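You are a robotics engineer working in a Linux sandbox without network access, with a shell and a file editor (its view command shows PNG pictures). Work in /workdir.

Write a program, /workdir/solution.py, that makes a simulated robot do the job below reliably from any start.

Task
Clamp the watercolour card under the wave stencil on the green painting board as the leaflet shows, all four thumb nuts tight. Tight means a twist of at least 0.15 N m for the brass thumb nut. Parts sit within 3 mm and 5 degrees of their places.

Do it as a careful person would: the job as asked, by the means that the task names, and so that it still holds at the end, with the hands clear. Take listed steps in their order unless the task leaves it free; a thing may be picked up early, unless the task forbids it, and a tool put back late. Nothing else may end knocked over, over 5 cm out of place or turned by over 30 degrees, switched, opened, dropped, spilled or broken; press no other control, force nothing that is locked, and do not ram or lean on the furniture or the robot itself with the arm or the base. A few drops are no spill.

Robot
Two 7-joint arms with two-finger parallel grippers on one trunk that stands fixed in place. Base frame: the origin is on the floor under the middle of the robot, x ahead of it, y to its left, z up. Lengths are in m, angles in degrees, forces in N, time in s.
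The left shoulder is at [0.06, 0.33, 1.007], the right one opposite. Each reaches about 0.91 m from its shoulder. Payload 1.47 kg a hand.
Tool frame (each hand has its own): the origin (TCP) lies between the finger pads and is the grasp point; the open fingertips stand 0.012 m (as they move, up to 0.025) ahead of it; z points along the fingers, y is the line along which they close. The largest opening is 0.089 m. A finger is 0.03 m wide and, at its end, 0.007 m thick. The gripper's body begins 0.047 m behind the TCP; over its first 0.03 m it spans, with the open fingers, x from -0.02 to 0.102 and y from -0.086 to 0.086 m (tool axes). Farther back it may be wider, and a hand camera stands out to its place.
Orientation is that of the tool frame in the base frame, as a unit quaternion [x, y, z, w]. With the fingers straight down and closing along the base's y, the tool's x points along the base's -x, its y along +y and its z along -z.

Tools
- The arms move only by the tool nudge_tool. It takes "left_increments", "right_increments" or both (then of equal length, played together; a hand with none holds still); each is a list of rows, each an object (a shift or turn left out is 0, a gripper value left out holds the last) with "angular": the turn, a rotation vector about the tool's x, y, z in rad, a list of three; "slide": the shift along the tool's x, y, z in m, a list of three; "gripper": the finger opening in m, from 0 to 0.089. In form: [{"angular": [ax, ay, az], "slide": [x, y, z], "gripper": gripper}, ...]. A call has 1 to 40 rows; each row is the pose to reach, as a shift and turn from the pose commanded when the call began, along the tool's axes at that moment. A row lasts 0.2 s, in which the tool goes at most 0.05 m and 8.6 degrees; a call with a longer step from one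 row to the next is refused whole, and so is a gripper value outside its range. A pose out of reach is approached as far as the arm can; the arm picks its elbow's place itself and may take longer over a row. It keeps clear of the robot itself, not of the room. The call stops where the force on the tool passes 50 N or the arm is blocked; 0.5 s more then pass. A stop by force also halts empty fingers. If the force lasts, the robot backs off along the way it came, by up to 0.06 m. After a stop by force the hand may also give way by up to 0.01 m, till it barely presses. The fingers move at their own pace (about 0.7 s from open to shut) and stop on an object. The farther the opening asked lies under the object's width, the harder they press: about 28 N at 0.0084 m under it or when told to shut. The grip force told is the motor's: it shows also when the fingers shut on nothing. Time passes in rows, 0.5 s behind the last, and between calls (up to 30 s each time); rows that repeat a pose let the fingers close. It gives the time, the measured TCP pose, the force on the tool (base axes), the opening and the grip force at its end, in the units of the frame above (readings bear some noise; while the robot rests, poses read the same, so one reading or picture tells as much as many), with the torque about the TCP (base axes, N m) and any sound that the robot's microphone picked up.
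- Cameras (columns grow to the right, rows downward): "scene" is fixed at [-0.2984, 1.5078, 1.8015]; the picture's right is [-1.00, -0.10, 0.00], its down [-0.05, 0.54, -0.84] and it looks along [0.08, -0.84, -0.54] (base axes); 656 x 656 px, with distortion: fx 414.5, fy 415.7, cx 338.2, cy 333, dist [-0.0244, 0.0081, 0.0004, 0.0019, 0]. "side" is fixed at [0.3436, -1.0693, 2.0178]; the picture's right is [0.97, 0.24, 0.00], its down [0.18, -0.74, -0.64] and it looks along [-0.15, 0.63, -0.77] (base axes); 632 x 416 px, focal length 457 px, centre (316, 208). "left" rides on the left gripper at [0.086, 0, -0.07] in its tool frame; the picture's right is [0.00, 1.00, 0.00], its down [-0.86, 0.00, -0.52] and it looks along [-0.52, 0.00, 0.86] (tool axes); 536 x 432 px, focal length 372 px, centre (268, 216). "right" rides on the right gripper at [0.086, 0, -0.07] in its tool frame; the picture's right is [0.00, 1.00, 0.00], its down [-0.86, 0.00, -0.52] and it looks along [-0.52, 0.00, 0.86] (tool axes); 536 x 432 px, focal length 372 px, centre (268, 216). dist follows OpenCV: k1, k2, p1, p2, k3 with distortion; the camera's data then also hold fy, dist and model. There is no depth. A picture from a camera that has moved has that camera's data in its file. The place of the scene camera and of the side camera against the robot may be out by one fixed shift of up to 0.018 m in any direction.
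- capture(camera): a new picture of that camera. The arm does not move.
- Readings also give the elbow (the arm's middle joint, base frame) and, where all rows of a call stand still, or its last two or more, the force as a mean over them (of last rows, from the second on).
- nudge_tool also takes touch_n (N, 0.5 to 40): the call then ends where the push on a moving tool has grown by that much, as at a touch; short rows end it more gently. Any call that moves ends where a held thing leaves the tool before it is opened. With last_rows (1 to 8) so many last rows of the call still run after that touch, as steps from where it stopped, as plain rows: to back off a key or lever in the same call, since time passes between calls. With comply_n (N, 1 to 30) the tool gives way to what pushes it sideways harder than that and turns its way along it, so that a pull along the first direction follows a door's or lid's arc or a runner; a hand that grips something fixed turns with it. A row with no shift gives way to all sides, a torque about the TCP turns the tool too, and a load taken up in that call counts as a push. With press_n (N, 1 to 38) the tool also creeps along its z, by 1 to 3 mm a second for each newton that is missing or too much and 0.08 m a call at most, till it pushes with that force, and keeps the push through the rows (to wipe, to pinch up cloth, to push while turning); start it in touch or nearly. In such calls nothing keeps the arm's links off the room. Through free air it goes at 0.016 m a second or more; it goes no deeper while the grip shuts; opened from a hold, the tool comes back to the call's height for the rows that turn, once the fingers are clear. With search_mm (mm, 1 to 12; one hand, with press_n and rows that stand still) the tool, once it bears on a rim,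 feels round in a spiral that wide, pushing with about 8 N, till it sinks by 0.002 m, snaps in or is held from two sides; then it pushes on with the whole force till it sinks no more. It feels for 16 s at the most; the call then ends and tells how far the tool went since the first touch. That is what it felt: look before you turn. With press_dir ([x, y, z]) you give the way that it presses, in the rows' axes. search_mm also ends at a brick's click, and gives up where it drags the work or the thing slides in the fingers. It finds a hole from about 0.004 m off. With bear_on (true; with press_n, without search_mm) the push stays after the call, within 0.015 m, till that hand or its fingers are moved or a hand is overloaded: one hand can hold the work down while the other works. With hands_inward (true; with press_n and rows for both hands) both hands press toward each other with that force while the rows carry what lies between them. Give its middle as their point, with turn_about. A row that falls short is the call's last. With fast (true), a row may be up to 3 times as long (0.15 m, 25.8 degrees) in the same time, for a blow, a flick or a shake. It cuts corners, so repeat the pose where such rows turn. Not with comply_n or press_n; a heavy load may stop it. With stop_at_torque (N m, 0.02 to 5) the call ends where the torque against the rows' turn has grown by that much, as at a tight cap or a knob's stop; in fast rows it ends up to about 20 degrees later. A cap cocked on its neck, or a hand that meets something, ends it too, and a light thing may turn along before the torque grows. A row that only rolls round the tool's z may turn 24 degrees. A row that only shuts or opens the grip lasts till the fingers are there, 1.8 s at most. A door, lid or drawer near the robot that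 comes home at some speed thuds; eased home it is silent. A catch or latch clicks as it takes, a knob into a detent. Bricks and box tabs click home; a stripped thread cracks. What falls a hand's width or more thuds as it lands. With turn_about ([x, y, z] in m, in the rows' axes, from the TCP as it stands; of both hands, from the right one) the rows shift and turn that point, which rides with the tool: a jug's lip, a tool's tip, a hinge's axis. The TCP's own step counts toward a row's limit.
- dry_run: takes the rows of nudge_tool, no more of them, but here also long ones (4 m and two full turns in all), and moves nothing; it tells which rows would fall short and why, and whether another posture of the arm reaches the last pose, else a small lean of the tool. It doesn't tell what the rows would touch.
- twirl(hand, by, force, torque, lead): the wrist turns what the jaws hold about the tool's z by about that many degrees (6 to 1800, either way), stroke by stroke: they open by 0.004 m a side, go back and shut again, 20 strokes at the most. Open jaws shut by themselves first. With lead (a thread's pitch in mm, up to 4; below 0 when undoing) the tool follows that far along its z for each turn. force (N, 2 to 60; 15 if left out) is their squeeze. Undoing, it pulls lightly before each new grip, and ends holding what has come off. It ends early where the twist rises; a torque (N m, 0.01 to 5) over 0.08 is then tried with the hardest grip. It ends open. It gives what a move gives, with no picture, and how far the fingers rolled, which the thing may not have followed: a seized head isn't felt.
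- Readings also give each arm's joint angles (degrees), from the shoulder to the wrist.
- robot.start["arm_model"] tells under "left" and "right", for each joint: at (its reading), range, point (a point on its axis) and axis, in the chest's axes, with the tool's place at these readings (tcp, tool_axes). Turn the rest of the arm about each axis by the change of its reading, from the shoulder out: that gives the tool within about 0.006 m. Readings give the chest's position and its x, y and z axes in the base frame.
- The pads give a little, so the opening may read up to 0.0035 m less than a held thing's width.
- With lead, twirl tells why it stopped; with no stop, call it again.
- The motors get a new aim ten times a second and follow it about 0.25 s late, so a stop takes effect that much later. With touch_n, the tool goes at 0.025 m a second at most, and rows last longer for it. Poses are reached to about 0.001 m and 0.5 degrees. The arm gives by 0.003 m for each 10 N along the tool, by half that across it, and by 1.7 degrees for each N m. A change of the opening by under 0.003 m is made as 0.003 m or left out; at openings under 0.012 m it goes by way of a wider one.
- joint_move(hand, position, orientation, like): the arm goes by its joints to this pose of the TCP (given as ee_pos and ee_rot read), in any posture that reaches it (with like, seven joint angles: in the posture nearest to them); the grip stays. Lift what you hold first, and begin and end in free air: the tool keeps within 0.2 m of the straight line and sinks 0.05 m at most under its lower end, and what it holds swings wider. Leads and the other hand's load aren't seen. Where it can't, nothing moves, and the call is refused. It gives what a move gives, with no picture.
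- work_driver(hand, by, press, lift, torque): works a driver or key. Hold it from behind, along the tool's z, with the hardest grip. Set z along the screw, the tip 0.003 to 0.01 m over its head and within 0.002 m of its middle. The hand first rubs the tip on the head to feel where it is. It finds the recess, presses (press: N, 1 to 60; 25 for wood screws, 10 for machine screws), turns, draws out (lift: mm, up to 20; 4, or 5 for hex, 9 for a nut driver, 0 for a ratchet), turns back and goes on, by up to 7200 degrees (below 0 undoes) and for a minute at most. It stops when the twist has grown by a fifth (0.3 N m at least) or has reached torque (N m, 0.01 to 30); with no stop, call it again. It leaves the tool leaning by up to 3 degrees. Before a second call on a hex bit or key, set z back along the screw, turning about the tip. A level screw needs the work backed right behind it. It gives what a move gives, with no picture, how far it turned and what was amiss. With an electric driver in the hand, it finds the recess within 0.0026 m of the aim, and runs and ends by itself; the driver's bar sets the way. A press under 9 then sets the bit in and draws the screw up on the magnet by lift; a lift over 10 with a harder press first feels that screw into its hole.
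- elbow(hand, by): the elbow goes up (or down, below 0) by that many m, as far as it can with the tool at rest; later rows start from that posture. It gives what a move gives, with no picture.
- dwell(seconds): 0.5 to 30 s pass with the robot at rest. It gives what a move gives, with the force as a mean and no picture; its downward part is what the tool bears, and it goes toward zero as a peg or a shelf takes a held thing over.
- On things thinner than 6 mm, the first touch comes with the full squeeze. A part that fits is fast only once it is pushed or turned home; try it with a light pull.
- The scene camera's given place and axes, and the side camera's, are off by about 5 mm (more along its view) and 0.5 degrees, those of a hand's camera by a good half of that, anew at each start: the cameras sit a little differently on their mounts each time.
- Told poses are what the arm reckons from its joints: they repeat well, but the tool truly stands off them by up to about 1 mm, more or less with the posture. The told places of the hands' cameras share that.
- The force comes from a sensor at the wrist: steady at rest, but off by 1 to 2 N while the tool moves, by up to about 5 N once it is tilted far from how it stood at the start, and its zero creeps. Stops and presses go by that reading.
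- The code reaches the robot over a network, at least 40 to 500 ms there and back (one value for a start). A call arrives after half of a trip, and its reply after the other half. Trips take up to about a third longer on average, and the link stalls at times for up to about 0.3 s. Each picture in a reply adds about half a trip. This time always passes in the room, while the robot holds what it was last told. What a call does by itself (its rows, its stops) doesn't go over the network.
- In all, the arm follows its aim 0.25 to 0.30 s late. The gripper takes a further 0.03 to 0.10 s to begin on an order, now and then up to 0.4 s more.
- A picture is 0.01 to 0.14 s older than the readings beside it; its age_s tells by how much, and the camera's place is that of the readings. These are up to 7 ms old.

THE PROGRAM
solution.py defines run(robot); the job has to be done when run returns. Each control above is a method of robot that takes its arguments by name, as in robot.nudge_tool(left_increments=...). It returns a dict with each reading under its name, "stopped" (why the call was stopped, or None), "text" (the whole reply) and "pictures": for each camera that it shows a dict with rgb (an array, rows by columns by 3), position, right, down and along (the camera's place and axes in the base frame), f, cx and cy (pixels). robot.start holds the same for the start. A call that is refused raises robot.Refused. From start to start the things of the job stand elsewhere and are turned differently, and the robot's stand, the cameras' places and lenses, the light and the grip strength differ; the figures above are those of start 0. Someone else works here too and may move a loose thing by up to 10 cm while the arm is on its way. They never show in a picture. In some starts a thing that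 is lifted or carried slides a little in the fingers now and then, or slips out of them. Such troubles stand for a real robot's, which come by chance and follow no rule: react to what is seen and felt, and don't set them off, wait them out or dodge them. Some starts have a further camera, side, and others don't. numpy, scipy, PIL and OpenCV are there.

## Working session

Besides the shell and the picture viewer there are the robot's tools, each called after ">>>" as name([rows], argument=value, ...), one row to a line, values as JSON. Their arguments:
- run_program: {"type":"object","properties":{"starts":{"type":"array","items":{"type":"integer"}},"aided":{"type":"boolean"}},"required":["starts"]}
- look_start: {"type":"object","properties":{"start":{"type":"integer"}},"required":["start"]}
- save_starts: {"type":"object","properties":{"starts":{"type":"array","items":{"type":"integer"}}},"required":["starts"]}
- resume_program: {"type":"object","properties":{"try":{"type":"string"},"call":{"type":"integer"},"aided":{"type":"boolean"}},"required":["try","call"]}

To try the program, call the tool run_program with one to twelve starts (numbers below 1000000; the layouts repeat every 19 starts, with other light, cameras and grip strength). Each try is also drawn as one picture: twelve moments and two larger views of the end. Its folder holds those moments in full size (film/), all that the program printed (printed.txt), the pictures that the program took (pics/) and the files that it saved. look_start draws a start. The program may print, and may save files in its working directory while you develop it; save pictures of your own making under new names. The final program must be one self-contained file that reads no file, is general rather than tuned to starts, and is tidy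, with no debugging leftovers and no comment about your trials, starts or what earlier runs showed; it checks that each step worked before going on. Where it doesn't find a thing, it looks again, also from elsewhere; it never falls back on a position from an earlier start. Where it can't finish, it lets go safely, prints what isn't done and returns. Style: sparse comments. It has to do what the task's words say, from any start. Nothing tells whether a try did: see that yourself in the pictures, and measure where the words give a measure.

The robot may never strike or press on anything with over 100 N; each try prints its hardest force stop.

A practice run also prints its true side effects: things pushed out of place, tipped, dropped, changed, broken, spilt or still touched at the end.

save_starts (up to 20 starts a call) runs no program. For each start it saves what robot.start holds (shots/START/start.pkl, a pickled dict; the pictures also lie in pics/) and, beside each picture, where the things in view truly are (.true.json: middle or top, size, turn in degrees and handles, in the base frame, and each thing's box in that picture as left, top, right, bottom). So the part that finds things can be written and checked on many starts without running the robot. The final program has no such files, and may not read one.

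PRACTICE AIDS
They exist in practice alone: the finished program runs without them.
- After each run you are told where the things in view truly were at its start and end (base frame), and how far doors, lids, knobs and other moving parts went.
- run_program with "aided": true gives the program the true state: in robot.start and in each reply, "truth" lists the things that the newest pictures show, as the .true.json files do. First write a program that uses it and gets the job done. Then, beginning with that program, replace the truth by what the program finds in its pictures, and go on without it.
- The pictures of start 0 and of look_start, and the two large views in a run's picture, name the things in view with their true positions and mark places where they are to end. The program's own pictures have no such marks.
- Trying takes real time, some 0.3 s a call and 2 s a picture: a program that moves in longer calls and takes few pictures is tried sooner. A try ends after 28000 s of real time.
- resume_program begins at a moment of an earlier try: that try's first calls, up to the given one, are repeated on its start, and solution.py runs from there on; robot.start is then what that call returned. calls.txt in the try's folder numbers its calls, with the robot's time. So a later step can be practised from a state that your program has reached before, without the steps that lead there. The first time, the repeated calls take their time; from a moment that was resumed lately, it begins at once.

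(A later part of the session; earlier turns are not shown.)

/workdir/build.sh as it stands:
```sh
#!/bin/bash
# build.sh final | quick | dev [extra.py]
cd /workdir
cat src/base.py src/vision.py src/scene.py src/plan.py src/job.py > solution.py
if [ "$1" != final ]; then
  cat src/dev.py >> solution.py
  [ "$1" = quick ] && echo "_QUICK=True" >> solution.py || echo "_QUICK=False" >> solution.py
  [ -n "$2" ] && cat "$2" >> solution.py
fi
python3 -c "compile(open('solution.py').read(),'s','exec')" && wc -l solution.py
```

```bash
cd /workdir && sed -n 1,330p src/job.py
```

```text
SURVEY = {"right": ((0.56, -0.42), (0.72, -0.36), (0.72, -0.12), (0.56, -0.18), (0.58, 0.02)),
          "left": ((0.58, 0.4), (0.7, 0.24), (0.56, 0.22), (0.62, 0.04))}
SEATS = ([Thing(STENCIL, 0.018 * UP, np.eye(3))]
         + [Thing(BAR, (x, 0, 0.02), np.eye(3)) for x in (-0.068, 0.068)]
         + [Thing(NUT, stud + 0.03 * UP, np.eye(3)) for stud in STUDS])
CARD_SEAT = Thing(CARD, 0.016 * UP, np.eye(3))
NAMES = {STENCIL: "the stencil", BAR: "a clamp bar", NUT: "a thumb nut"}
HELD_SPREADS = {NUT: (0.0006, 0.0015, 0.001, 4, 0, 0), BAR: (0.0005, 0.002, 0.0015, 2.5, 0, 0.3),
                STENCIL: (0.0015, 0.0015, 0.001, 1, 1, 1.5)}
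CARD_GRIP = 0.088
PITCH = 1.0
TIGHT = 0.22


class Lost(Exception):
    """A thing is not where it was thought to be."""


class Unfinished(Exception):
    pass


class Job:
    def __init__(self, robot):
        self.robot, self.scene = robot, Scene()
        self.arms = [Arm(robot, "right"), Arm(robot, "left")]
        self.surveys = 0
        self.card_laid = False

    # Moving

    def travel(self, arm, p, R):
        """Swing to a pose, rising as far as the way requires."""
        points = hand_points(arm.width, arm.width)[::2]
        if arm.held:
            points = np.vstack([points, arm.held.outline])
        ends = [self.scene.clearance(hand_at(*pose, points)) for pose in ((arm.p, arm.R), (p, R))]
        arm.raise_elbow()
        routes = []
        for rise in (0, 0.03, 0.06, 0.1, 0.15, 0.22):
            level = max(min(arm.p[2], p[2]) + rise, 0 if self.scene.board else 1.03)
            start = arm.drawn_in(at_height(arm.p, level), arm.R) if level > arm.p[2] else arm.p
            end = arm.drawn_in(at_height(p, level), R) if level > p[2] else p
            q = arm.posture(end, R)
            if q is not None:
                gap = self.scene.clearance(hand_at(*arm.path(start, q), points)).min()
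                routes.append((gap, start, end, q))
                if gap > min(0.025, min(ends) - 0.003):
                    break
        if not routes:
            raise Lost
        _, start, end, q = max(routes, key=lambda route: route[0])
        if start is not arm.p:
            arm.slide(start, hold=0)
            self.check_hold(arm)
        arm.follow(q)
        self.check_hold(arm)
        if np.linalg.norm(arm.p - end) > 0.02 or angle(arm.R.T @ R) > 6:
            arm.swing(end, R, q)
            self.check_hold(arm)
        arm.slide(p, R)
        self.check_hold(arm)
        if np.linalg.norm(arm.p - p) > 0.01:
            raise Lost

    def go(self, arm, p, R):
        if np.linalg.norm(p - arm.p) < 0.03 and angle(arm.R.T @ R) < 15:
            arm.slide(p, R)
            self.check_hold(arm)
        else:
            self.travel(arm, p, R)

    def park(self, arm):
        place = np.array([0.4, 0.5 * arm.side, 1.08])
        if np.linalg.norm(arm.p - place) > 0.03:
            self.travel(arm, place, arm.R if arm.held and reaches(arm, place, arm.R) else tool_down(180))

    def make_way(self, arm):
        for other in self.arms:
            if other is not arm:
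                self.park(other)

    def nearest_arm(self, point):
        """The arm that best reaches a point, with the other one out of its way."""
        arm = min(self.arms, key=lambda arm: stud_distance(arm, point))
        self.make_way(arm)
        return arm

    def check_hold(self, arm):
        if arm.held and arm.width < 0.4 * arm.held.shape.size.min():
            arm.held = None
            raise Lost

    def let_go(self, arm, opening, back=0.05):
        arm.grip(opening)
        arm.held = None
        arm.slide(arm.drawn_in(arm.p - back * arm.R[:, 2], arm.R), step=0.025)

    # Looking

    def look(self, arm):
        picture = self.robot.capture(camera=arm.hand)["pictures"][arm.hand]
        view = View(arm, picture, arm.p, arm.R, arm.width)
        if arm.held and arm.held.shape in GRIPS:
            self.refit_held(arm, view)
            view.hide(arm.held.moved(arm.p, arm.R).outline)
        return view

    def refit_held(self, arm, view):
        """Follow a part that slides or pivots between the pads."""
        spread = HELD_SPREADS[arm.held.shape]
        fit = refine(arm.held.moved(arm.p, arm.R), [view], spread, prior=0.003)
        if fit.score < 0.52:
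            held, pads, down = squared(arm.held), 0.02 * UP, -arm.R[2] * [1, 0, 1]
            for pivot, slide in product((-24, -16, -8, 0, 8, 16, 24), (0, 0.004, 0.008, 0.012)):
                R = turn(Y, pivot)
                way = held.moved(pads - R @ pads + slide * down, R).moved(arm.p, arm.R)
                way = refine(way, [view], spread, prior=0.003)
                way.score -= 0.04
                fit = best([fit, way])
        if fit.shape is NUT:
            flipped = Thing(NUT, fit.world(2 * GRIPS[NUT][0] * UP), fit.R @ turn(Y, 180))
            fit = max(fit, refine(flipped, [view], spread, prior=0.003), key=lambda nut: likelihood(nut, [view]))
        if fit.score > 0.36:
            arm.held = fit.seen_from(arm.p, arm.R)

    def view_from(self, arm, point, turned, distance, lean=0):
        """Look at a point; turned is the camera's heading, counted from straight outward."""
        R = tool_down(bearing(point - arm.shoulder) + turned, lean)
        p = point - R @ ([0.086, 0, -0.07] + distance * unit([-0.4, 0, 1]))
        self.travel(arm, arm.drawn_in(p, R), R)
        return self.look(arm)

    def sweep(self, arm):
        self.make_way(arm)
        if not arm.held:
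            arm.grip(0.089)
        shift = np.array([0, 0.04, -0.04])[self.surveys % 3]
        views = []
        for x, y in SURVEY[arm.hand]:
            R = tool_down(180, -31)
            self.travel(arm, arm.drawn_in(np.array([x - abs(shift) / 2, y + shift, 1.06]), R), R)
            views.append(self.look(arm))
        if arm.grey is None:
            arm.grey = table_grey(views)
        return views

    def calibrate(self):
        """Fit each hand camera's mount to the board's frame line."""
        for _ in range(3):
            self.scene.board, sweeps = None, {arm: self.sweep(arm) for arm in self.arms}
            self.surveys += 1
            if self.scene.find_board(sweeps[self.arms[0]], True) or self.scene.find_board(sweeps[self.arms[1]], True):
                board = self.scene.board
                for arm, views in sweeps.items():
                    arm.mount = fit_board(board, views, (10, 5, 3, 2), True).mount
                self.scene.find_fixtures(sum(sweeps.values(), []))
                for arm, views in sweeps.items():
                    self.make_way(arm)
                    close = [self.view_from(arm, board.middle, *how)
                             for how in ((180, 0.24, -15), (80, 0.21), (-80, 0.22))]
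                    fit = fit_board(board, views + close, (12, 6, 3, 2, 2), True)
                    if fit.score < 0.7:
                        break
                    arm.mount, self.scene.board = fit.mount, fit
                else:
                    return self.take_stock(sum(sweeps.values(), []))
        raise Unfinished("the painting board was not found")

    def survey(self):
        free = [arm for arm in self.arms if not arm.held or arm.held.shape in (BAR, NUT)]
        views = sum((self.sweep(arm) for arm in free), [])
        self.surveys += 1
        self.scene.find_board(views)
        self.take_stock(views, (0.004, 0.02))

    def take_stock(self, views, heights=(0.004,)):
        scene = self.scene
        scene.find_fixtures(views)
        in_use = scene.fitted + [arm.held for arm in self.arms if arm.held]
        if not (self.card_laid or in_use or STANDING_CARD in scene.fixtures):
            if scene.find_card(views, WORK_AREA):
                return
        scene.loose = []
        for shape in (STENCIL, BAR, NUT):
            count = sum(seat.shape is shape for seat in SEATS) - sum(part.shape is shape for part in in_use)
            if count:
                scene.loose += scene.find(shape, views, WORK_AREA, count, (0.016,) if shape is STENCIL else heights)

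    def refit_board(self, *views):
        board = fit_board(self.scene.board, views, (12, 6, 3, 2))
        if board.score < 0.35:
            raise Lost
        self.scene.board = board

    def refit_part(self, part, view):
        scene = self.scene
        reach = 0.025 + part.shape.size.max() * 0.6
        height = part.p[2] - TABLE
        found = scene.find(part.shape, part.views + [view], around(part.middle, reach), 2, (height,))
        fit = min(found, key=lambda thing: np.linalg.norm(thing.middle - part.middle), default=None)
        if fit and np.linalg.norm(fit.middle - part.middle) < 0.025:
            if fit.tilt < 1:
                fit = refine(fit, [view], (0.0007, 0.0007, 0, 0, 0, 0.3), (1.0,), 0.005)
            if rating(fit, [view]) > LEAST_SCORE[part.shape]:
                part.p, part.R, part.score, part.views = fit.p, fit.R, fit.score, part.views + [view]
                return
        raise Lost

    # Taking and putting down

    def grasp(self, part, seat=None):
        """Close a hand on the part; None if no grasp will do."""
        arms, avoid, looks = self.arms, [], 0
        while len(avoid) < 4:
            plan = plan_grasp(self.scene, arms, part, seat, avoid)
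            if plan is None:
                return None
            arm, p, R = plan[:3]
            hover = arm.drawn_in(p - HOVER * R[:, 2], R)
            arrived = looks and np.linalg.norm(arm.p - hover) < 0.012 and angle(arm.R.T @ R) < 12
            self.make_way(arm)
            if not arrived:
                self.go(arm, hover, R)
                if looks < 3:
                    arm.grip(0.07)
                    self.refit_part(part, self.look(arm))
                    looks += 1
                    continue
            arm.slide(p - 0.028 * R[:, 2], R, grip=plan.opening, step=0.012, hold=2)
            arm.slide(p, R, step=0.002, touch_n=4)
            if np.linalg.norm(arm.p - p) < 0.004:
                if arm.reply["stopped"]:
                    arm.slide(arm.p - 0.002 * R[:, 2])
                arm.grip(0)
                if self.note_hold(arm, part):
                    return arm
            self.let_go(arm, plan.opening, HOVER)
            part.views, looks = [], 0
            if plan.opening < GRIPS[part.shape][1] + MARGINS[0][0]:
                self.draw_clear(part)
            avoid.append(R)
        raise Lost

    def drag(self, thing, shift, spin, force):
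        """Drag a thing under the closed fingertips."""
        arm = self.nearest_arm(thing.p)
        p = thing.world(thing.shape.size * UP) + fingertip(0) * UP
        ways = [tool_down(bearing(p - arm.shoulder) - 120 + yaw) for yaw in sorted(range(-180, 180, 20), key=abs)]
        hand = hand_points(0, 0, 0.002)
        R = max(ways, key=lambda R: min(self.scene.clearance(hand_at(p + 0.004 * UP, R, hand), thing), 0.0035))
        arm.grip(0)
        self.travel(arm, p + 0.03 * UP, R)
        arm.slide(p + 0.008 * UP, R)
        arm.slide(p - 0.004 * UP, R, step=0.001, touch_n=2)
        rows = [{"slide": (t * arm.R.T @ at_height(shift, 0)).tolist(), "angular": [0, 0, t * np.radians(spin)]}
                for t in np.r_[np.zeros(4), np.linspace(0, 1, 24), 1, 1]]
        arm.rows(rows, press_n=force)
        self.let_go(arm, 0, 0.04)

    def draw_clear(self, part):
        """Drag a hemmed-in part to where the fingers have room."""
        shift = plan_clearing(self.scene, self.arms, part) if part.shape is not STENCIL and part.tilt < 1 else None
        if shift is not None:
            self.drag(part, shift, 0, 6)
            part.p, part.views = part.p + shift, []
        return shift is not None

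    def note_hold(self, arm, part):
        held, width = part.seen_from(arm.p, arm.R), GRIPS[part.shape][1]
        if not 0.009 < arm.width < width + 0.002:
            return False
        narrow = arm.width < 0.8 * width
        if narrow or part.shape is BAR:
            axis = held.R[:, 2 if narrow else 0]
            held = held.turned(swivel(axis, Y * np.sign(axis[1])))
        arm.held = squared(held)
        return True

    def pick_up(self, part, seat=None):
        arm = self.grasp(part, seat)
        if arm:
            self.scene.loose.remove(part)
            arm.slide(arm.drawn_in(arm.p + 0.05 * UP, arm.R), step=0.015)
            self.check_hold(arm)
            self.look(arm)
        return arm

    def set_down(self, arm, seat=None):
        """Lay the held part flat where it can be taken anew for its seat."""
        options = []
        for spot in free_spots(self.scene, arm.held.shape):
            pose = plan_set_down(self.scene, arm, spot)
            if pose:
                again = plan_grasp(self.scene, self.arms, spot, seat) if seat else None
                options.append((pose[0] + (again.cost if again else 20), *pose[1:], spot))
        if not options:
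            raise Unfinished("there is no room to lay a part down")
        _, p, R, spot = min(options, key=lambda option: option[0])
        self.travel(arm, p + 0.04 * UP, R)
        arm.slide(p + 0.008 * UP, R, step=0.012)
        arm.slide(p - 0.001 * UP, R, step=0.001, touch_n=3)
        if arm.held.shape is BAR and on_edge(arm.held):
            self.topple(arm, spot)
        self.let_go(arm, arm.width + 0.012)
        spot.score = 0.5
        self.scene.loose.append(spot)
        return spot

    def topple(self, arm, spot):
        """Push over a bar that stands on its edge between the fingers."""
        arm.grip(0.036)
        arm.slide(at_height(arm.p, spot.p[2] + 0.014 + fingertip(0.036)))
        arm.slide(arm.p + 0.026 * arm.R[:, 1], step=0.003)
        spot.p += at_height(0.014 * arm.R[:, 1], 0)

    # The card

    def card_grip(self, arm, card, leans):
        foot = card.world(0.012 * UP) - 0.012 * UP
        outward = card.R[:, 1] * np.sign(card.R[:, 1] @ (foot - arm.shoulder))
        for lean, flip in product(leans, (90, -90)):
            tip = turn(np.cross(outward, UP), lean)
            R = tip @ tool_down(bearing(outward) + flip)
            p = foot + CARD_GRIP * tip[:, 2] if lean < 5 else card.world(0.116 * UP)
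            if arm.slack(p + 0.025 * UP, R) > 0.006 and reaches(arm, p, R, 0.025 * UP):
                return p, R
        return None
```

```bash
cd /workdir && sed -n 331,650p src/job.py; cat src/dev.py; cat tools/resume tools/sm tools/lg
```

```text
    def take_card(self):
        scene = self.scene
        for _ in range(3):
            card = scene.fixtures.get(STANDING_CARD)
            if card is None:
                raise Lost
            arm = self.nearest_arm(card.p)
            pose = self.card_grip(arm, card, (0, 1.5, 3, 10, 15, 20))
            if pose is None:
                raise Unfinished("the card is out of reach")
            p, R = pose
            self.travel(arm, arm.drawn_in(at_height(p, TABLE + 0.178), R), R)
            fit = refine(card, [self.look(arm)], (0.0005, 0.002, 0, 1, 0, 0.7), prior=0.01)
            if fit.score < 0.3:
                raise Lost
            p, R = self.card_grip(arm, fit, (0, 1.5, 3, 10, 15, 20)) or pose
            arm.slide(p - (TABLE + 0.152 - p[2]) * R[:, 2], R, grip=0.04, step=0.012, hold=2)
            if arm.slide(p, R, step=0.002, touch_n=4):
                self.let_go(arm, 0.04)
                raise Lost
            if R[2, 2] > -0.995:
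                self.draw_rest_nearer(arm, fit)
                continue
            arm.grip(0)
            if arm.width < 0.001:
                self.let_go(arm, 0.04)
                raise Lost
            middle = fit.seen_from(arm.p, arm.R).middle * [1, 0, 1]
            arm.held = Thing(CARD, middle - 0.001 * Y, np.column_stack([UP, X, Y]))
            del scene.fixtures[STANDING_CARD]
            arm.slide(arm.p - 0.025 * arm.R[:, 2], step=0.005, hold=0)
            arm.slide(arm.drawn_in(arm.p + 0.045 * UP, arm.R), step=0.02)
            self.check_hold(arm)
            return arm
        raise Lost

    def draw_rest_nearer(self, arm, card):
        """With the fingers loosely round the card, draw its rest into reach."""
        need = min(stud_distance(arm, card.p) - 0.71, 0.035)
        way = unit(at_height(-arm.R[:, 2], 0))
        arm.grip(0.014)
        arm.slide(arm.p + (need + 0.016) * way, step=0.002, touch_n=12)
        self.let_go(arm, 0.04)
        self.survey()

    def lay_card(self, arm):
        self.make_way(arm)
        for rise in (0.05, 0.035):
            pose = plan_card_lay(self.scene, arm, arm.held)
            if pose is None:
                raise Unfinished("the card cannot be laid on the board")
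            p, R = pose
            self.go(arm, p + rise * UP, R)
            if rise > 0.04:
                self.refit_board(self.look(arm))
        arm.slide(p, R, step=0.002, touch_n=3)
        self.check_hold(arm)
        arm.rows([{"gripper": width} for width in (0.02, 0.04, 0.06, 0.07)])
        arm.held = None
        arm.slide(arm.p - 0.055 * arm.R[:, 2], step=0.01, hold=0)
        arm.slide(arm.drawn_in(arm.p + 0.06 * UP, arm.R))
        self.scene.fixtures[CARD] = self.scene.on_board(CARD_SEAT)

    def see_card(self):
        """Look closely at the card where it was laid or last seen."""
        scene = self.scene
        card = scene.fixtures[CARD]
        arm = self.nearest_arm(card.p)
        arm.grip(0.089)
        views = [self.view_from(arm, card.middle, turned, 0.25) for turned in (-80, 80)]
        if scene.board.distance(card.middle) < 0.01:
            self.refit_board(*views)
        card = scene.fixtures[CARD] = refine(card, views, (0.002, 0.002, 0.0005, 0.5, 0.5, 1.5))
        if card.score < 0.6 and not scene.find_card(views, around(card.p, 0.2)):
            raise Lost
        return scene.fixtures[CARD]

    def scoop_card(self, card):
        """Take up a card that lies propped on something; None if no edge of it can be had."""
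        plan = plan_scoop(self.scene, self.arms, card)
        if plan is None:
            return None
        (arm, p, R, opening, _), held = plan
        self.make_way(arm)
        arm.grip(opening)
        self.travel(arm, p - 0.04 * R[:, 2], R)
        fit = refine(card, [self.look(arm)], (0.001, 0.001, 0.001, 0.3, 0.3, 0.3), prior=0.01)
        if fit.score < 0.3:
            raise Lost
        arm.slide(p + fit.middle - card.middle, R, step=0.002, touch_n=3)
        arm.rows([{"gripper": width} for width in (0.028, 0.02, 0.012, 0, 0)])
        arm.held = held
        del self.scene.fixtures[CARD]
        arm.slide(arm.drawn_in(arm.p + 0.08 * UP, arm.R), step=0.006, hold=3)
        self.check_hold(arm)
        return arm

    def fit_card(self):
        scene = self.scene
        arm = next((arm for arm in self.arms if arm.held), None)
        if arm is None and CARD not in scene.fixtures:
            arm = self.take_card()
        for _ in range(6):
            if arm:
                self.lay_card(arm)
            card = self.see_card()
            shift = np.linalg.norm(card.middle - scene.on_board(CARD_SEAT).middle)
            spin = max(abs(wrap(card.yaw - scene.board.yaw, 180)), card.tilt)
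            if shift < 0.002 and spin < 1.5:
                del scene.fixtures[CARD]
                self.card_laid = True
                return
            arm = None if shift < 0.04 and card.tilt < 4 and spin < 25 else self.scoop_card(card)
            if arm is None:
                if scene.support(card.middle[None])[0] < scene.board.p[2] + 0.017 or shift > 0.14:
                    raise Unfinished("the card lies where it cannot be taken up")
                self.drag(card, scene.board.p - card.middle, wrap(card.yaw - scene.board.yaw, 180), 3)
                scene.fixtures[CARD] = scene.on_board(CARD_SEAT)
        raise Lost

    # The stencil, the bars and the nuts

    def line_up(self, arm, seat):
        """Bring the held part just above the studs and return the tool pose at its seat, or None."""
        self.make_way(arm)
        rise = (STUD_TOP - seat.p[2]) * UP
        pose = seat_pose(self.scene, arm, arm.held, seat)
        if pose:
            self.go(arm, pose[0] + rise + 0.018 * UP, pose[1])
            view = self.look(arm)
            if seat.shape is not STENCIL:
                self.refit_board(view)
            pose = seat_pose(self.scene, arm, arm.held, seat)
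        if pose:
            self.go(arm, pose[0] + rise + 0.004 * UP, pose[1])
            arm.slide(pose[0] + rise + 0.003 * UP, pose[1])
            self.check_hold(arm)
        return pose

    def press_down(self, arm, rows, force, **options):
        arm.rows(rows, press_n=force, press_dir=(arm.R.T @ -UP).tolist(), **options)
        self.check_hold(arm)

    def lower_over_studs(self, arm, seat, p, R, attempt):
        arm.slide(p - 0.002 * UP, R, step=0.001, touch_n=3)
        self.check_hold(arm)
        on_top = p[2] + STUD_TOP - seat.p[2] - 0.004
        if arm.p[2] > on_top:
            self.press_down(arm, [{}] * 5, 5, search_mm=3)
        if p[2] + 0.0015 < arm.p[2] < on_top:
            self.press_down(arm, [{}] * 8, 6)
        if arm.p[2] > p[2] + 0.004:
            return False
        self.let_go(arm, arm.width + 0.012, 0.07)
        return True

    def start_thread(self, arm, seat, p, R, attempt):
        """Turn the nut on by most of a turn; it has caught if it then resists a light pull."""
        arm.slide(p + 0.002 * UP, R, step=0.001, touch_n=3)
        if attempt:
            self.press_down(arm, [{}] * 5, 5, search_mm=3)
        stroke = [{"angular": [0, 0, a]} for a in np.radians(np.arange(1, 38) * 8.0)]
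        self.press_down(arm, stroke, 3, turn_about=(arm.held.p * [1, 1, 0]).tolist())
        place = arm.p
        stopped = arm.slide(place + 0.005 * UP, step=0.001, touch_n=3)
        self.check_hold(arm)
        if not stopped or arm.p[2] > place[2] + 0.0015:
            return False
        arm.slide(place)
        arm.grip(0.035)
        nut, arm.held = arm.held.moved(arm.p, arm.R), None
        arm.slide(at_height(nut.p, self.scene.board.p[2] + STUD_TOP + 0.028))
        return True

    def tighten(self, arm, seat):
        """Turn the nut between the open fingers till the twist is reached."""
        lowest, stopped = self.scene.on_board(seat).p[2] + 0.0285, ""
        for _ in range(4):
            if arm.p[2] < lowest:
                arm.slide(at_height(arm.p, lowest))
            lead = min(PITCH, 200 * (arm.p[2] - lowest) + 0.05)
            stopped = arm.read(self.robot.twirl(hand=arm.hand, by=1800, lead=lead, torque=TIGHT)) or ""
            if "torque asked" in stopped or "nothing" in stopped:
                break
        self.let_go(arm, 0.04, 0.07)
        if "torque asked" not in stopped:
            raise Lost

    def retighten(self, seat):
        """Go over a nut again, since the others may have taken load off it."""
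        arm = self.nearest_arm(self.scene.on_board(seat).p)
        R = tool_down(bearing(self.scene.on_board(seat).p - arm.shoulder) - 25)
        arm.grip(0.06)
        self.travel(arm, arm.drawn_in(self.scene.on_board(seat).p + 0.065 * UP, R), R)
        self.refit_board(self.look(arm))
        p = self.scene.on_board(seat).p + 0.032 * UP
        arm.slide(p + 0.02 * UP, R, grip=0.036, hold=2)
        if arm.slide(p, R, step=0.002, touch_n=4):
            self.let_go(arm, 0.04)
            raise Lost
        self.tighten(arm, seat)

    def check_seated(self, seat):
        """Look whether the part sits on its seat; if not, it counts as loose again."""
        scene = self.scene
        arm = min(self.arms, key=lambda arm: np.linalg.norm(arm.p - scene.board.p))
        self.make_way(arm)
        arm.grip(0.089)
        for turned in (-80, 80, 180):
            view = self.view_from(arm, (scene.board.middle + scene.on_board(seat).middle) / 2, turned, 0.25)
            self.refit_board(view)
            goal = scene.on_board(seat)
            fit = refine(goal, [view], (0.001, 0.001, 0.001, 0, 0, 0.5), prior=0.003)
            if fit.score > 0.4 and colour_share(fit, [view]) > 0.4 and np.linalg.norm(fit.p - goal.p) < 0.003:
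                return fit
        scene.fitted.remove(seat)
        raise Lost

    def fit_part(self, seat):
        scene = self.scene
        arm = next((arm for arm in self.arms if arm.held), None)
        part, attempt = None, 0
        for _ in range(7):
            if seat in scene.fitted:
                return self.check_seated(seat)
            if arm is None:
                parts = [part] if part else [thing for thing in scene.loose if thing.shape is seat.shape]
                part, goal = choose_part(scene, self.arms, parts, seat)
                if part is None and any(map(self.draw_clear, parts)):
                    continue
                arm = part and (self.pick_up(part, goal) or self.pick_up(part))
                if arm is None:
                    raise Lost
            pose = self.line_up(arm, seat)
            if pose is None:
                if seat.shape is STENCIL:
                    raise Unfinished("the stencil cannot be brought over the board")
                arm, part = None, self.set_down(arm, seat)
            elif (self.start_thread if seat.shape is NUT else self.lower_over_studs)(arm, seat, *pose, attempt):
                if seat.shape is NUT:
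                    self.tighten(arm, seat)
                scene.fitted.append(seat)
            else:
                arm.slide(arm.drawn_in(arm.p + 0.03 * UP, arm.R), step=0.008)
                attempt += 1
                if attempt > (1 if seat.shape is STENCIL else 3):
                    break
        raise Lost

    def bring_board_into_reach(self):
        """Draw the board by the stencil's knob."""
        scene = self.scene
        for _ in range(3):
            shift = plan_drag(scene, self.arms)
            if shift is None or not shift.any():
                return
            stencil = scene.on_board(scene.fitted.pop(0))
            scene.loose.append(stencil)
            try:
                arm = self.grasp(stencil)
            finally:
                scene.loose.remove(stencil)
                scene.fitted.insert(0, SEATS[0])
            if arm is None:
                return
            start, arm.held = arm.p, None
            arm.slide(arm.p + shift, step=0.005, touch_n=20)
            scene.board.p += at_height(arm.p - start, 0)
            self.let_go(arm, 0.034)
            self.refit_board(self.view_from(arm, scene.board.middle, -80, 0.28))

    def step(self, action, *arguments):
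        """Try a step, taking stock anew whenever something has gone astray."""
        for attempt in range(5):
            try:
                if attempt:
                    self.survey()
                return action(*arguments)
            except (Lost, self.robot.Refused):
                pass
        raise Unfinished("a part could not be found or fitted")

    def work(self):
        self.calibrate()
        if not self.card_laid:
            self.step(self.fit_card)
        for seat in SEATS:
            if seat not in self.scene.fitted:
                if seat.shape is not STENCIL:
                    self.step(self.bring_board_into_reach)
                self.step(self.fit_part, seat)
        for seat in SEATS[3:]:
            self.step(self.bring_board_into_reach)
            self.step(self.retighten, seat)

    def finish(self):
        for arm in self.arms:
            if arm.held:
                arm.slide(at_height(arm.p, TABLE + 0.02), step=0.01, touch_n=3)
                self.let_go(arm, arm.width + 0.012)
            self.park(arm)


def run(robot):
    job = Job(robot)
    try:
        job.work()
    except (Unfinished, Lost, robot.Refused) as trouble:
        left = [] if job.card_laid else ["the card"]
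        left += [NAMES[seat.shape] for seat in SEATS if seat not in job.scene.fitted]
        print(f"Stopped: {trouble}. Not fitted: {', '.join(left)}.")
    job.finish()


import builtins as _b, time as _t, pickle as _pk, traceback as _tb, functools as _ft
_log=open('log.txt','w')
def log(*a): _b.print(*a,file=_log,flush=True)
np.set_printoptions(suppress=True,linewidth=220,precision=4)
_SN={id(v):k for k,v in list(globals().items()) if isinstance(v,Shape)}
def _r(x):
    if isinstance(x,Thing): return f"<{_SN[id(x.shape)]} {(x.p*1e3).round(1)} y{x.yaw:.1f} t{x.tilt:.1f} s{x.score:.2f}>"
    if isinstance(x,Arm): return x.hand
    if isinstance(x,Grasp): return f"G({x.arm.hand} {(x.p*1e3).round(1)} {_r(x.R)} o{x.opening:.3f} c{x.cost:.1f})"
    if isinstance(x,np.ndarray): return f"R(y{bearing(-x[:,0]):.0f} t{np.degrees(np.arccos(min(1,-x[2,2]))):.0f})" if x.ndim==2 else str((x*1e3).round(1))
    if isinstance(x,(tuple,list)): return '('+' '.join(map(_r,x))+')'
    if isinstance(x,(View,Scene,Job)): return ''
    if isinstance(x,float): return f'{x:.4g}'
    return str(x)[:60]
_now=[0]; _depth=[0]; _calls=[0]; _shots=[]; _T={}
def _wrap(owner,name,after=None):
    f=getattr(owner,name) if owner else globals()[name]
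    @_ft.wraps(f)
    def g(*a,**k):
        if owner is Job and not after: log(f"{_now[0]:.0f}#{_calls[0]}"+' '*_depth[0],'>',name,_r(a[1:]))
        _depth[0]+=1
        try: r=f(*a,**k)
        except Exception as e:
            log(f"{_now[0]:.0f}#{_calls[0]}"+' '*_depth[0],'!',name,type(e).__name__,str(e)[:200],'line',_tb.extract_tb(e.__traceback__)[-1].lineno); raise
        finally: _depth[0]-=1
        if after:
            s=after(r,*a,**k)
            if s is not None: log(f"{_now[0]:.0f}#{_calls[0]}"+' '*_depth[0],'=',name,s)
        return r
    setattr(owner,name,g) if owner else globals().__setitem__(name,g)
def _st(s): return f"{s.hand} {(s.p*1e3).round(1)} {_r(s.R)} F{s.force.round(1)} w{s.width*1e3:.1f} J3 {s.q[2]:.0f} J7 {s.q[6]:.0f} {(s.reply['stopped'] or '')[:70]} {s.reply.get('sound','') or ''}"
for n in 'calibrate survey topple scoop_card drag draw_clear retighten take_card draw_rest_nearer lay_card fit_part pick_up set_down lower_over_studs start_thread tighten finish'.split():
    if hasattr(Job,n): _wrap(Job,n)
_wrap(Job,'take_stock',lambda r,s,*a:'\n      '.join(map(_r,s.scene.things())))
_wrap(Job,'refit_board',lambda r,s,*a:_r(s.scene.board))
_wrap(Job,'refit_part',lambda r,s,p,v:_r(p)+f' {rating(p,[v]):.2f}')
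_wrap(Job,'refit_held',lambda r,s,a,v:_r(a.held)+' pitch %.1f'%np.degrees(np.arcsin(a.held.R[0,2])))
_wrap(Job,'note_hold',lambda r,s,a,p:f"{r} {_r(a.held)} w{a.width*1e3:.1f}")
_wrap(Job,'see_card',lambda r,*a:_r(r))
_wrap(Job,'check_seated',lambda r,*a:_r(r))
_wrap(Job,'line_up',lambda r,s,a,seat:_r(r)+' '+_st(a))
_wrap(None,'plan_scoop',lambda r,*a:_r(r))
_wrap(None,'plan_drag',lambda r,*a:_r(r) if r is None or r.any() else None)
_wrap(Arm,'rows',lambda r,s,rows,**k:f"{list(k)} {_st(s)}" if k or r or s.reply.get('sound') else None)
_wrap(Arm,'swing',lambda r,s,*a:_st(s))
_wrap(Arm,'follow',lambda r,s,q:_st(s)+str((s.q-q).round()) if r or abs(s.q[2])>55 else None)
_look=Job.look
def _keep(s,arm):
    held=arm.held; v=_look(s,arm); _shots.append(dict(call=_calls[0],hand=arm.hand,p=arm.p,R=arm.R,width=arm.width,mount=arm.mount,grey=arm.grey,
        held=held and (_SN[id(held.shape)],held.p,held.R),pic=s.robot.pic)); return v
Job.look=_keep
class _Robot:
    def __init__(s,r): s.r=r; s.start=r.start; s.Refused=r.Refused
    def __getattr__(s,n):
        f=getattr(s.r,n)
        def g(**k):
            _calls[0]+=1
            if n=='twirl' and _QUICK: return dict(s.last,stopped='torque asked')
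            try: r=f(**k)
            except s.Refused as e: log('REFUSED',n,str(e)[:300]); raise
            if n=='capture': s.pic=r['pictures'][k['camera']]
            else: s.last=r
            _now[0]=r.get('time_s',_now[0])
            if n=='twirl': log('   twirl',k,{q:r.get(q) for q in('fingers rolled','strokes','stopped','sound')},r[k['hand']+'_ee_pos'],r[k['hand']+'_moment'])
            for t in r.get('truth',[]):
                if 'card' in t['name'] and _EXP and n!='capture': log('      card',_calls[0],_now[0],t['centre'],t['yaw'],t.get('tilt'),'tcp',r['left_ee_pos'],r['left_gripper_width'],r['left_finger_force'],'dist %.1f'%(1e3*np.linalg.norm(np.subtract(t['centre'],r['left_ee_pos']))))
                if 'tilt' not in t: continue
                key=(t['name'],tuple(t['centre']),t['tilt'])
                if key not in _T:
                    _T[key]=1
                    if _now[0]>150: log('      truth',t['name'][:14],t['centre'],t['yaw'],t['tilt'])
            return r
        return g
_states={}; _STATE=None; _EXP=None
def _pt(t): return t and (_SN[id(t.shape)],t.p,t.R,t.score)
def _ut(t): return t and Thing(globals()[t[0]],*t[1:])
def _save(j):
    sc=j.scene; st=j.robot.r.start
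    _states[_calls[0]]=dict(model=j.model,board=_pt(sc.board),fix=[_pt(t) for t in sc.fixtures.values()],loose=[_pt(t) for t in sc.loose],fitted=[SEATS.index(t) for t in sc.fitted],
        arms=[(a.mount,a.grey,_pt(a.held)) for a in j.arms],card=j.card_laid,surveys=j.surveys)
_init=Job.__init__
def _init2(j,robot):
    if _STATE: robot.start=dict(robot.dwell(seconds=0.5),**_STATE['model'])
    j.model={k:robot.start[k] for k in('arm_model','chest position')}
    _init(j,robot)
    if _STATE:
        S=_STATE; sc=j.scene; sc.board=_ut(S['board']); sc.fixtures={t.shape:t for t in map(_ut,S['fix'])}; sc.loose=list(map(_ut,S['loose'])); sc.fitted=[SEATS[i] for i in S['fitted']]
        for a,(m,g,h) in zip(j.arms,S['arms']): a.mount,a.grey,a.held=m,g,_ut(h)
        j.card_laid,j.surveys=S['card'],S['surveys']; j.calibrate=lambda:None
    if _EXP: j.work=lambda:_EXP(j)
Job.__init__=_init2
def _saving(name):
    f=getattr(Job,name)
    def g(j,*a,**k): _save(j); return f(j,*a,**k)
    g.__name__=name; setattr(Job,name,g)
for n in('fit_card','lay_card','see_card','fit_part','line_up','survey'): _saving(n)
_run=run
def run(robot):
    t=_t.process_time()
    try: _run(_Robot(robot))
    except Exception: log(_tb.format_exc()); _b.print('CRASH',_tb.format_exc()[-120:])
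    log('end',_now[0],'cpu',_t.process_time()-t); _pk.dump(_shots,open('shots.pkl','wb')); _pk.dump(_states,open('states.pkl','wb'))
#!/usr/bin/env python3
# resume run call : append the saved state to solution.py
import sys,pickle,base64
S=pickle.load(open(f'/workdir/runs/{sys.argv[1]}/states.pkl','rb'))
if len(sys.argv)<3: print(list(S)); sys.exit()
open('/workdir/solution.py','a').write("import base64\n_STATE=_pk.loads(base64.b64decode(%r))\n"%base64.b64encode(pickle.dumps(S[int(sys.argv[2])])))
#!/bin/bash
# sm run_number : one block per start with the notable events
cd /workdir/runs
for d in ${1}_start*; do echo "== $d $(tail -1 $d/log.txt | cut -c1-30) $(grep -h 'Stopped\|CRASH' $d/printed.txt | cut -c1-110)"
grep -h "left the tool\|thud\| ! \|> survey\|set_down (\|REFUSED\|> drag (\|= swing\|search_mm\|draw_rest\|plan_drag\|note_hold False" $d/log.txt | sed 's/  */ /g; s/^\([0-9]*\)#[0-9]* [=>] \(survey\|set_down\|drag\|draw_rest\|plan_drag\|raise_elbow\|swing\|note_hold\).*/\1:\2/; s/^\([0-9]*\)#[0-9]* ! \([a-z_]*\) .*/\1:!\2/; s/^\([0-9]*\)#.*left the tool.*/\1:SLIP/; s/^\([0-9]*\)#.*search_mm.*/\1:search/; s/^\([0-9]*\)#.*= follow.*\(\[[^[]*\]\)$/\1:follow\2/; s/REFUSED.*/REF/' | head -${2:-30} | tr '\n' ' '; echo; done
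#!/bin/bash
# lg run_dir [from_time] [to_time] [width] : compact log
awk -v t=${2:-0} -v u=${3:-99999} '{ if (match($0,/^[0-9]+#/)) now=substr($0,1,RLENGTH-1)+0; if (now>=t && now<=u) print }' /workdir/runs/$1/log.txt | grep -v "${SKIP:-truth\|= follow.*\]$\|raise_elbow\|= plan_grasp\|^  *card}" | sed "s/stopped in row \([0-9]*\) ([a-z]* hand): /r\1 /; s/the force on the tool changed.*/TOUCH/; s/  */ /g; s/{'hand': '\([a-z]*\)', 'by': 1800, /\1 /; s/np.float64//; s/'fingers rolled': //; s/'strokes': //; s/'stopped': //; s/, 'sound': None//; s/the twist at the wrist rose to the torque asked for/TQ/; s/\([0-9]\.[0-9][0-9][0-9][0-9]\)[0-9]*/\1/g; s/'//g" | cut -c1-${4:-150}
```

```bash
cd /workdir && cat tools/t14.py && cat tools/sh.py && tools/resume 026_start94; tools/resume 027_start93; ls runs | head -80 | tr '\n' ' '
```

```text
import sys; sys.path.insert(0,'/workdir/tools')
from t13 import *
for run in sys.argv[1:]:
    V=shots(run); n=int(run.split('start')[1]); j=state(run,90); sc=j.scene; sc.loose=[]; sc.fitted=[]
    views=list(V.values())[:9]; nuts=[t for t in truth(n) if 'nut' in t['name']]
    t0=time.time(); F=sc.find(NUT,views,WORK_AREA,6); out=[]
    for t in F:
        x=min(nuts,key=lambda x:np.linalg.norm(t.middle-x['centre'])); d=1e3*np.linalg.norm(t.middle-x['centre'])
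        out.append('.' if d<2.5 and abs(t.tilt-x['tilt'])<8 else '%.0fmm/s%.2f/t%.0f(%d)'%(d,t.score,t.tilt,x['tilt'])+(str((t.p*1e3).round()) if d>30 else ''))
    print(run,len(F),' '.join(out),'%.0fs'%(time.time()-t0),end=' | ',flush=True)
import sys,pickle; sys.path.insert(0,'/workdir/tools')
from off import *
def shots(run):
    arms={h:FA(h) for h in('left','right')}; out={}
    S=pickle.load(open(f'/workdir/runs/{run}/shots.pkl','rb'))
    for s in S:
        a=arms[s['hand']]; a.mount=s['mount']; a.grey=s['grey'] if s['grey'] is not None else a.grey
    for s in S:
        v=View(arms[s['hand']],s['pic'],s['p'],s['R'],s['width']); v.held=s['held'] and Thing(globals()[s['held'][0]],*s['held'][1:]); v.call=s['call']; out[s['call']]=v
    return out
def T(shape,p,yaw=0): return Thing(shape,np.array(p)/1e3,turn(UP,yaw))
def r(x): return f"<{(x.p*1e3).round(1)} y{x.yaw:.1f} t{x.tilt:.1f} s{x.score:.2f}>" if x else 'None'
def crop(v,things,p,half=70,sc=3):
    u=v.project(np.array(p)).round().astype(int); im=draw(v,things,sc); im=cv2.copyMakeBorder(im,*[half*sc]*4,cv2.BORDER_CONSTANT)
    u=np.clip(u,0,[535,431])*sc; return im[u[1]:u[1]+2*half*sc,u[0]:u[0]+2*half*sc]
class FR: pass
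def state(run,call):
    S=pickle.load(open(f'/workdir/runs/{run}/states.pkl','rb')); S=S[max(k for k in S if k<=call)]
    n=int(run.split('start')[1])%19; rb=FR(); rb.start=dict(pickle.load(open(f'/workdir/shots/{n}/start.pkl','rb')),**S['model']); j=Job(rb); sc=j.scene
    U=lambda t:t and Thing(globals()[t[0]],*t[1:])
    sc.board=U(S['board']); sc.fixtures={t.shape:t for t in map(U,S['fix'])}; sc.loose=list(map(U,S['loose'])); sc.fitted=[SEATS[i] for i in S['fitted']]
    for a,(m,g,h) in zip(j.arms,S['arms']): a.mount,a.grey,a.held=m,g,U(h)
    return j
[69, 78, 83, 102, 113, 124, 136, 148, 160, 172, 192, 229, 278, 310, 359, 393, 442, 477]
[68, 78, 88, 97, 107, 135, 147, 159, 174, 201, 234, 247, 263, 303, 323, 350, 379, 393, 428, 441, 467, 493, 523, 550, 577, 590, 626, 639]
002_start2 003_start2 004_start2 005_start13 005_start16 005_start2 006_start2 007_start13 007_start16 008_start13 009_start2 010_start2 011_start2 012_start2 013_start7 014_start19 014_start20 015_start21 015_start22 015_start23 015_start24 015_start25 015_start26 015_start27 015_start28 015_start29 015_start30 015_start31 015_start32 016_start33 016_start34 016_start35 016_start36 016_start37 016_start43 016_start45 017_start13 017_start7 018_start13 018_start7 019_start13 020_start57 020_start58 020_start59 020_start60 020_start61 020_start62 020_start63 020_start64 021_start58 021_start62 021_start65 021_start66 021_start67 021_start68 022_start58 022_start65 022_start66 022_start67 022_start68 022_start69 022_start70 022_start71 022_start72 022_start73 022_start74 022_start75 023_start76 023_start77 023_start78 023_start79 023_start80 023_start81 023_start82 023_start83 023_start84 023_start85 023_start86 023_start87 024_start76 
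```

```bash
cd /workdir && ./build.sh dev && head -20 tools/off.py && (timeout 560 python3 tools/t14.py $(cd runs; ls -d 022_*) > /tmp/t14a.txt 2>&1 & timeout 560 python3 tools/t14.py $(cd runs; ls -d 026_*) > /tmp/t14b.txt 2>&1; wait); cat /tmp/t14a.txt; echo; cat /tmp/t14b.txt
```

```text
1829 solution.py
import sys,time; sys.path.insert(0,'/workdir/tools')
from ds import *; from mont import mont
exec(open('/workdir/src/base.py').read()+open('/workdir/src/vision.py').read()+open('/workdir/src/scene.py').read()+open('/workdir/src/plan.py').read()+open('/workdir/src/job.py').read())
np.set_printoptions(suppress=True,linewidth=220,precision=4)
class FA:
    def __init__(s,h): s.hand=h; s.mount=np.zeros(6); s.grey=np.ones(3,np.float32)
def views(d):
    arms={h:FA(h) for h in('left','right')}; V=[]
    for s in d['shots']:
        v=View(arms[s['hand']],s['pic'],s['p'],s['R'],s['width']); v.tag=s['tag']; V.append(v)
    for a in arms.values():
        px=np.concatenate([v.rgb[::4,::4][v.free[::4,::4]>0] for v in V if v.arm is a and v.tag=='survey'])
        g=np.median(px,0)
        for k in range(3):
            c=px/g; g=np.median(px[(c.max(1)<1.15*c.min(1))&(abs(np.log(c.mean(1)+1e-3))<.35)],0)
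        a.grey=g.astype(np.float32)
    return arms,V
def sel(V,h,*tags): return [v for v in V if v.arm.hand==h and v.tag in tags]
def draw(v,things,sc=1):
    im=cv2.resize(v.rgb[...,::-1].astype(np.uint8),None,fx=sc,fy=sc,interpolation=cv2.INTER_CUBIC)
022_start58 4 . . . 8mm/s0.29/t52(46) 5s | 022_start65 4 . . . . 8s | 022_start66 4 . . . 5mm/s0.37/t100(50) 6s | 022_start67 4 . . . . 10s | 022_start68 4 . . . . 7s | 022_start69 4 . . . . 13s | 022_start70 4 . . . . 4s | 022_start71 4 . . . . 10s | 022_start72 4 . . . . 10s | 022_start73 4 . . . . 6s | 022_start74 4 . . . . 5s | 022_start75 4 3mm/s0.71/t0(0) . . 3mm/s0.44/t39(43) 6s | 
026_start88 4 . . . . 7s | 026_start89 4 . . . . 4s | 026_start90 4 . . . . 8s | 026_start91 4 . . . . 7s | 026_start92 4 . . . . 4s | 026_start93 4 . . . . 8s | 026_start94 4 . . . . 10s | 026_start95 4 . . . 2mm/s0.36/t101(46) 8s | 026_start96 3 . . . 5s | 026_start97 4 . 1mm/s0.64/t4(15) . . 6s | 
```

```bash
cd /workdir && tools/lg 026_start94 330 800 170 | head -70; ./build.sh quick && tools/resume 026_start94 192
```

```text
334#157 = rows [touch_n] right [ 513.1 -325. 775.8] R(y-176 t0) F[ 0.1 -0.3 0.4] w36.0 J3 -10 J7 -7 
336#158 = note_hold True <BAR [ 0.1 -0. 27.9] y-90.0 t179.9 s0.75> w17.9
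337#160 = refit_held <BAR [ 0.6 -0.5 28.1] y-90.3 t179.8 s0.69> pitch -0.2
341#163 = refit_held <BAR [ 0.5 -0.4 28.1] y-90.4 t179.9 s0.63> pitch 0.1
341#163 = refit_board <BOARD [647.4 -21. 740. ] y86.5 t0.0 s0.59>
343#165 = line_up ([642.6 -89.3 788.1] R(y176 t0)) right [642.5 -89.5 809.4] R(y176 t0) F[ 0. -0.3 -0.2] w17.9 J3 -4 J7 24 
343#165 > lower_over_studs (right <BAR [-68. 0. 20.] y0.0 t0.0 s0.00> [642.6 -89.3 788.1] R(y176 t0) 0)
349#166 = rows [touch_n] right [642.8 -88.8 788.1] R(y176 t0) F[-0.1 -0.3 0.2] w17.9 J3 -4 J7 24 r25 TOUCH
359#172 = refit_board <BOARD [648. -21.2 740. ] y86.4 t0.0 s0.82>
359#172 = check_seated <BAR [642.7 -88.2 760.5] y86.3 t0.0 s0.67>
359#172 > fit_part (<BAR [68. 0. 20.] y0.0 t0.0 s0.00>)
359#172 > pick_up (<BAR [ 553.4 -149.4 740. ] y90.1 t0.0 s0.76> <BAR [68. 0. 20.] y0.0 t0.0 s0.00>)
366#177 = refit_part <BAR [ 552.9 -149.4 740. ] y90.1 t0.0 s0.81> 0.81
376#179 = rows [touch_n] right [ 553.7 -149.8 767.5] R(y-0 t0) F[ 0. -0.3 0.5] w30.0 J3 27 J7 -145 
378#180 = note_hold False None w0.0
401#192 ! refit_part Lost line 1200
401#192 ! pick_up Lost line 1200
401#192 ! fit_part Lost line 1200
401#192 > survey ()
449#229 = take_stock <LEAFLET [855.4 26. 740. ] y-85.0 t63.0 s0.00>
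 <REST [596.7 223.5 740. ] y-101.7 t0.0 s0.48>
 <PLATE [ 595.7 -267.1 740. ] y90.0 t0.0 s0.75>
 <BAR [ 649.5 -140.1 740. ] y91.5 t0.0 s0.71>
 <NUT [ 756.8 -365.4 740. ] y0.0 t0.0 s0.72>
 <NUT [ 502.9 -195.1 748. ] y0.0 t0.0 s0.69>
 <NUT [ 594.1 -212.9 748. ] y0.0 t0.0 s0.63>
 <NUT [ 629. -359.4 743.8] y6.7 t39.0 s0.45>
 <BOARD [647.4 -20.9 740. ] y86.4 t0.0 s0.85>
 <STENCIL [647.4 -20.9 758. ] y86.4 t0.0 s0.00>
 <BAR [643.1 -88.8 760. ] y86.4 t0.0 s0.00>
449#229 > fit_part (<BAR [68. 0. 20.] y0.0 t0.0 s0.00>)
449#229 > pick_up (<BAR [ 649.5 -140.1 740. ] y91.5 t0.0 s0.71> <BAR [68. 0. 20.] y0.0 t0.0 s0.00>)
493#237 = refit_part <BAR [ 650.2 -140.4 740. ] y91.5 t0.0 s0.84> 0.84
503#239 = rows [touch_n] right [ 629.5 -140.9 776. ] R(y-178 t10) F[ 0.1 -0.6 1.1] w26.0 J3 -4 J7 20 r14 TOUCH
515#246 = refit_part <BAR [ 649.5 -140.5 740. ] y91.6 t0.0 s0.76> 0.76
522#248 = rows [touch_n] right [ 629.5 -140.8 775.9] R(y1 t10) F[ 0.4 -0.6 1.2] w25.6 J3 26 J7 -140 r14 TOUCH
527#253 = refit_part <BAR [ 649.5 -140.6 740. ] y91.6 t0.0 s0.74> 0.74
533#255 = rows [touch_n] right [ 629.2 -141.3 775.8] R(y2 t10) F[ 0.2 -0.2 0.8] w26.0 J3 26 J7 -140 r14 TOUCH
555#267 = refit_part <BAR [ 648.4 -140.2 740. ] y91.5 t0.0 s0.81> 0.81
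570#274 = refit_part <BAR [ 650.2 -140.4 740. ] y91.5 t0.0 s0.85> 0.85
577#276 = rows [touch_n] right [ 630. -140.2 776. ] R(y-179 t10) F[ 0.2 -0.8 0.9] w25.6 J3 9 J7 29 r15 TOUCH
580#278 ! pick_up Lost line 1233
580#278 ! fit_part Lost line 1233
580#278 > survey ()
619#310 = take_stock <LEAFLET [855.7 24. 740. ] y-85.0 t63.0 s0.00>
 <REST [596.7 223.5 740. ] y-101.7 t0.0 s0.48>
 <PLATE [ 595.8 -267.2 740. ] y90.1 t0.0 s0.77>
 <BAR [ 649.7 -140.3 740. ] y91.5 t0.0 s0.72>
 <NUT [ 756.9 -365.4 740. ] y0.0 t0.0 s0.73>
 <NUT [ 502.8 -194.9 748. ] y0.0 t0.0 s0.67>
 <NUT [ 594. -213. 748.] y0.0 t0.0 s0.61>
 <NUT [ 628.7 -359.5 743.7] y-0.1 t39.3 s0.42>
 <BOARD [647.7 -21.1 740. ] y86.4 t0.0 s0.84>
 <STENCIL [647.7 -21.1 758. ] y86.4 t0.0 s0.00>
 <BAR [643.4 -88.9 760. ] y86.4 t0.0 s0.00>
619#310 > fit_part (<BAR [68. 0. 20.] y0.0 t0.0 s0.00>)
619#310 > pick_up (<BAR [ 649.7 -140.3 740. ] y91.5 t0.0 s0.72> <BAR [68. 0. 20.] y0.0 t0.0 s0.00>)
663#318 = refit_part <BAR [ 650.1 -140.4 740. ] y91.5 t0.0 s0.86> 0.86
673#320 = rows [touch_n] right [ 629.8 -141.1 775.9] R(y-179 t10) F[ 0.3 -0.4 1.2] w25.6 J3 2 J7 24 r14 TOUCH
685#327 = refit_part <BAR [ 649.5 -140.9 740. ] y91.6 t0.0 s0.76> 0.76
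691#329 = rows [touch_n] right [ 629.6 -141.5 775.9] R(y2 t10) F[ 0.4 -0.5 1.2] w25.2 J3 31 J7 -138 r14 TOUCH
696#334 = refit_part <BAR [ 649.2 -140.6 740. ] y91.6 t0.0 s0.74> 0.74
703#336 = rows [touch_n] right [ 630.2 -141.3 775.8] R(y2 t10) F[ 0.3 -0.7 1.3] w26.0 J3 31 J7 -138 r14 TOUCH
724#348 = refit_part <BAR [ 648.3 -140.1 740. ] y91.5 t0.0 s0.83> 0.83
740#355 = refit_part <BAR [ 650.1 -140.3 740. ] y91.5 t0.0 s0.85> 0.85
748#357 = rows [touch_n] right [ 630.1 -140.3 775.9] R(y-179 t10) F[ 0.5 -0.5 1.2] w25.6 J3 13 J7 32 r15 TOUCH
750#359 ! pick_up Lost line 1233
750#359 ! fit_part Lost line 1233
750#359 > survey ()
792#393 = take_stock <LEAFLET [855.8 20. 740. ] y-85.0 t63.0 s0.00>
1829 solution.py
```

>>> resume_program(try="026_start94", call=192)

```text
start 94: the program ran to its end; ended at 946 s after 294 calls; force stops 0; side effects: none; picture: runs/028_start94/film.png
truly, at the start (base frame, m): green painting board middle [0.647, -0.022, 0.759], turned -94.0 degrees; stiff watercolour card middle [0.688, 0.204, 0.806], turned 168.0 degrees; wave stencil middle [0.569, 0.229, 0.767], turned -102.0 degrees; clamp bar middle [0.552, -0.15, 0.745], turned 90.0 degrees; clamp bar middle [0.512, -0.325, 0.753], turned 94.0 degrees; brass thumb nut middle [0.627, -0.365, 0.751], turned 21.0 degrees; brass thumb nut middle [0.593, -0.213, 0.755], turned 155.0 degrees; brass thumb nut middle [0.502, -0.195, 0.755], turned -178.0 degrees; brass thumb nut middle [0.755, -0.366, 0.747], turned 148.0 degrees; clamp board middle [0.595, -0.267, 0.744], turned -90.0 degrees; stencil rest middle [0.596, 0.223, 0.754], turned -102.0 degrees; large blue pan middle [0.697, -0.482, 0.748], turned -88.0 degrees
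truly, at the end (base frame, m): green painting board middle [0.648, -0.021, 0.759], turned -94.0 degrees; stiff watercolour card middle [0.648, -0.022, 0.757], turned -94.0 degrees; wave stencil middle [0.649, -0.021, 0.769], turned -94.0 degrees; clamp bar middle [0.653, 0.047, 0.765], turned 86.0 degrees; clamp bar middle [0.645, -0.089, 0.765], turned 86.0 degrees; brass thumb nut middle [0.6, 0.05, 0.782], turned 3.0 degrees; brass thumb nut middle [0.592, -0.086, 0.782], turned -80.0 degrees; brass thumb nut middle [0.696, -0.092, 0.782], turned -77.0 degrees; brass thumb nut middle [0.704, 0.043, 0.782], turned -40.0 degrees; large blue pan middle [0.697, -0.482, 0.748], turned -88.0 degrees; large red pan middle [0.697, -0.542, 0.748], turned -94.0 degrees
```

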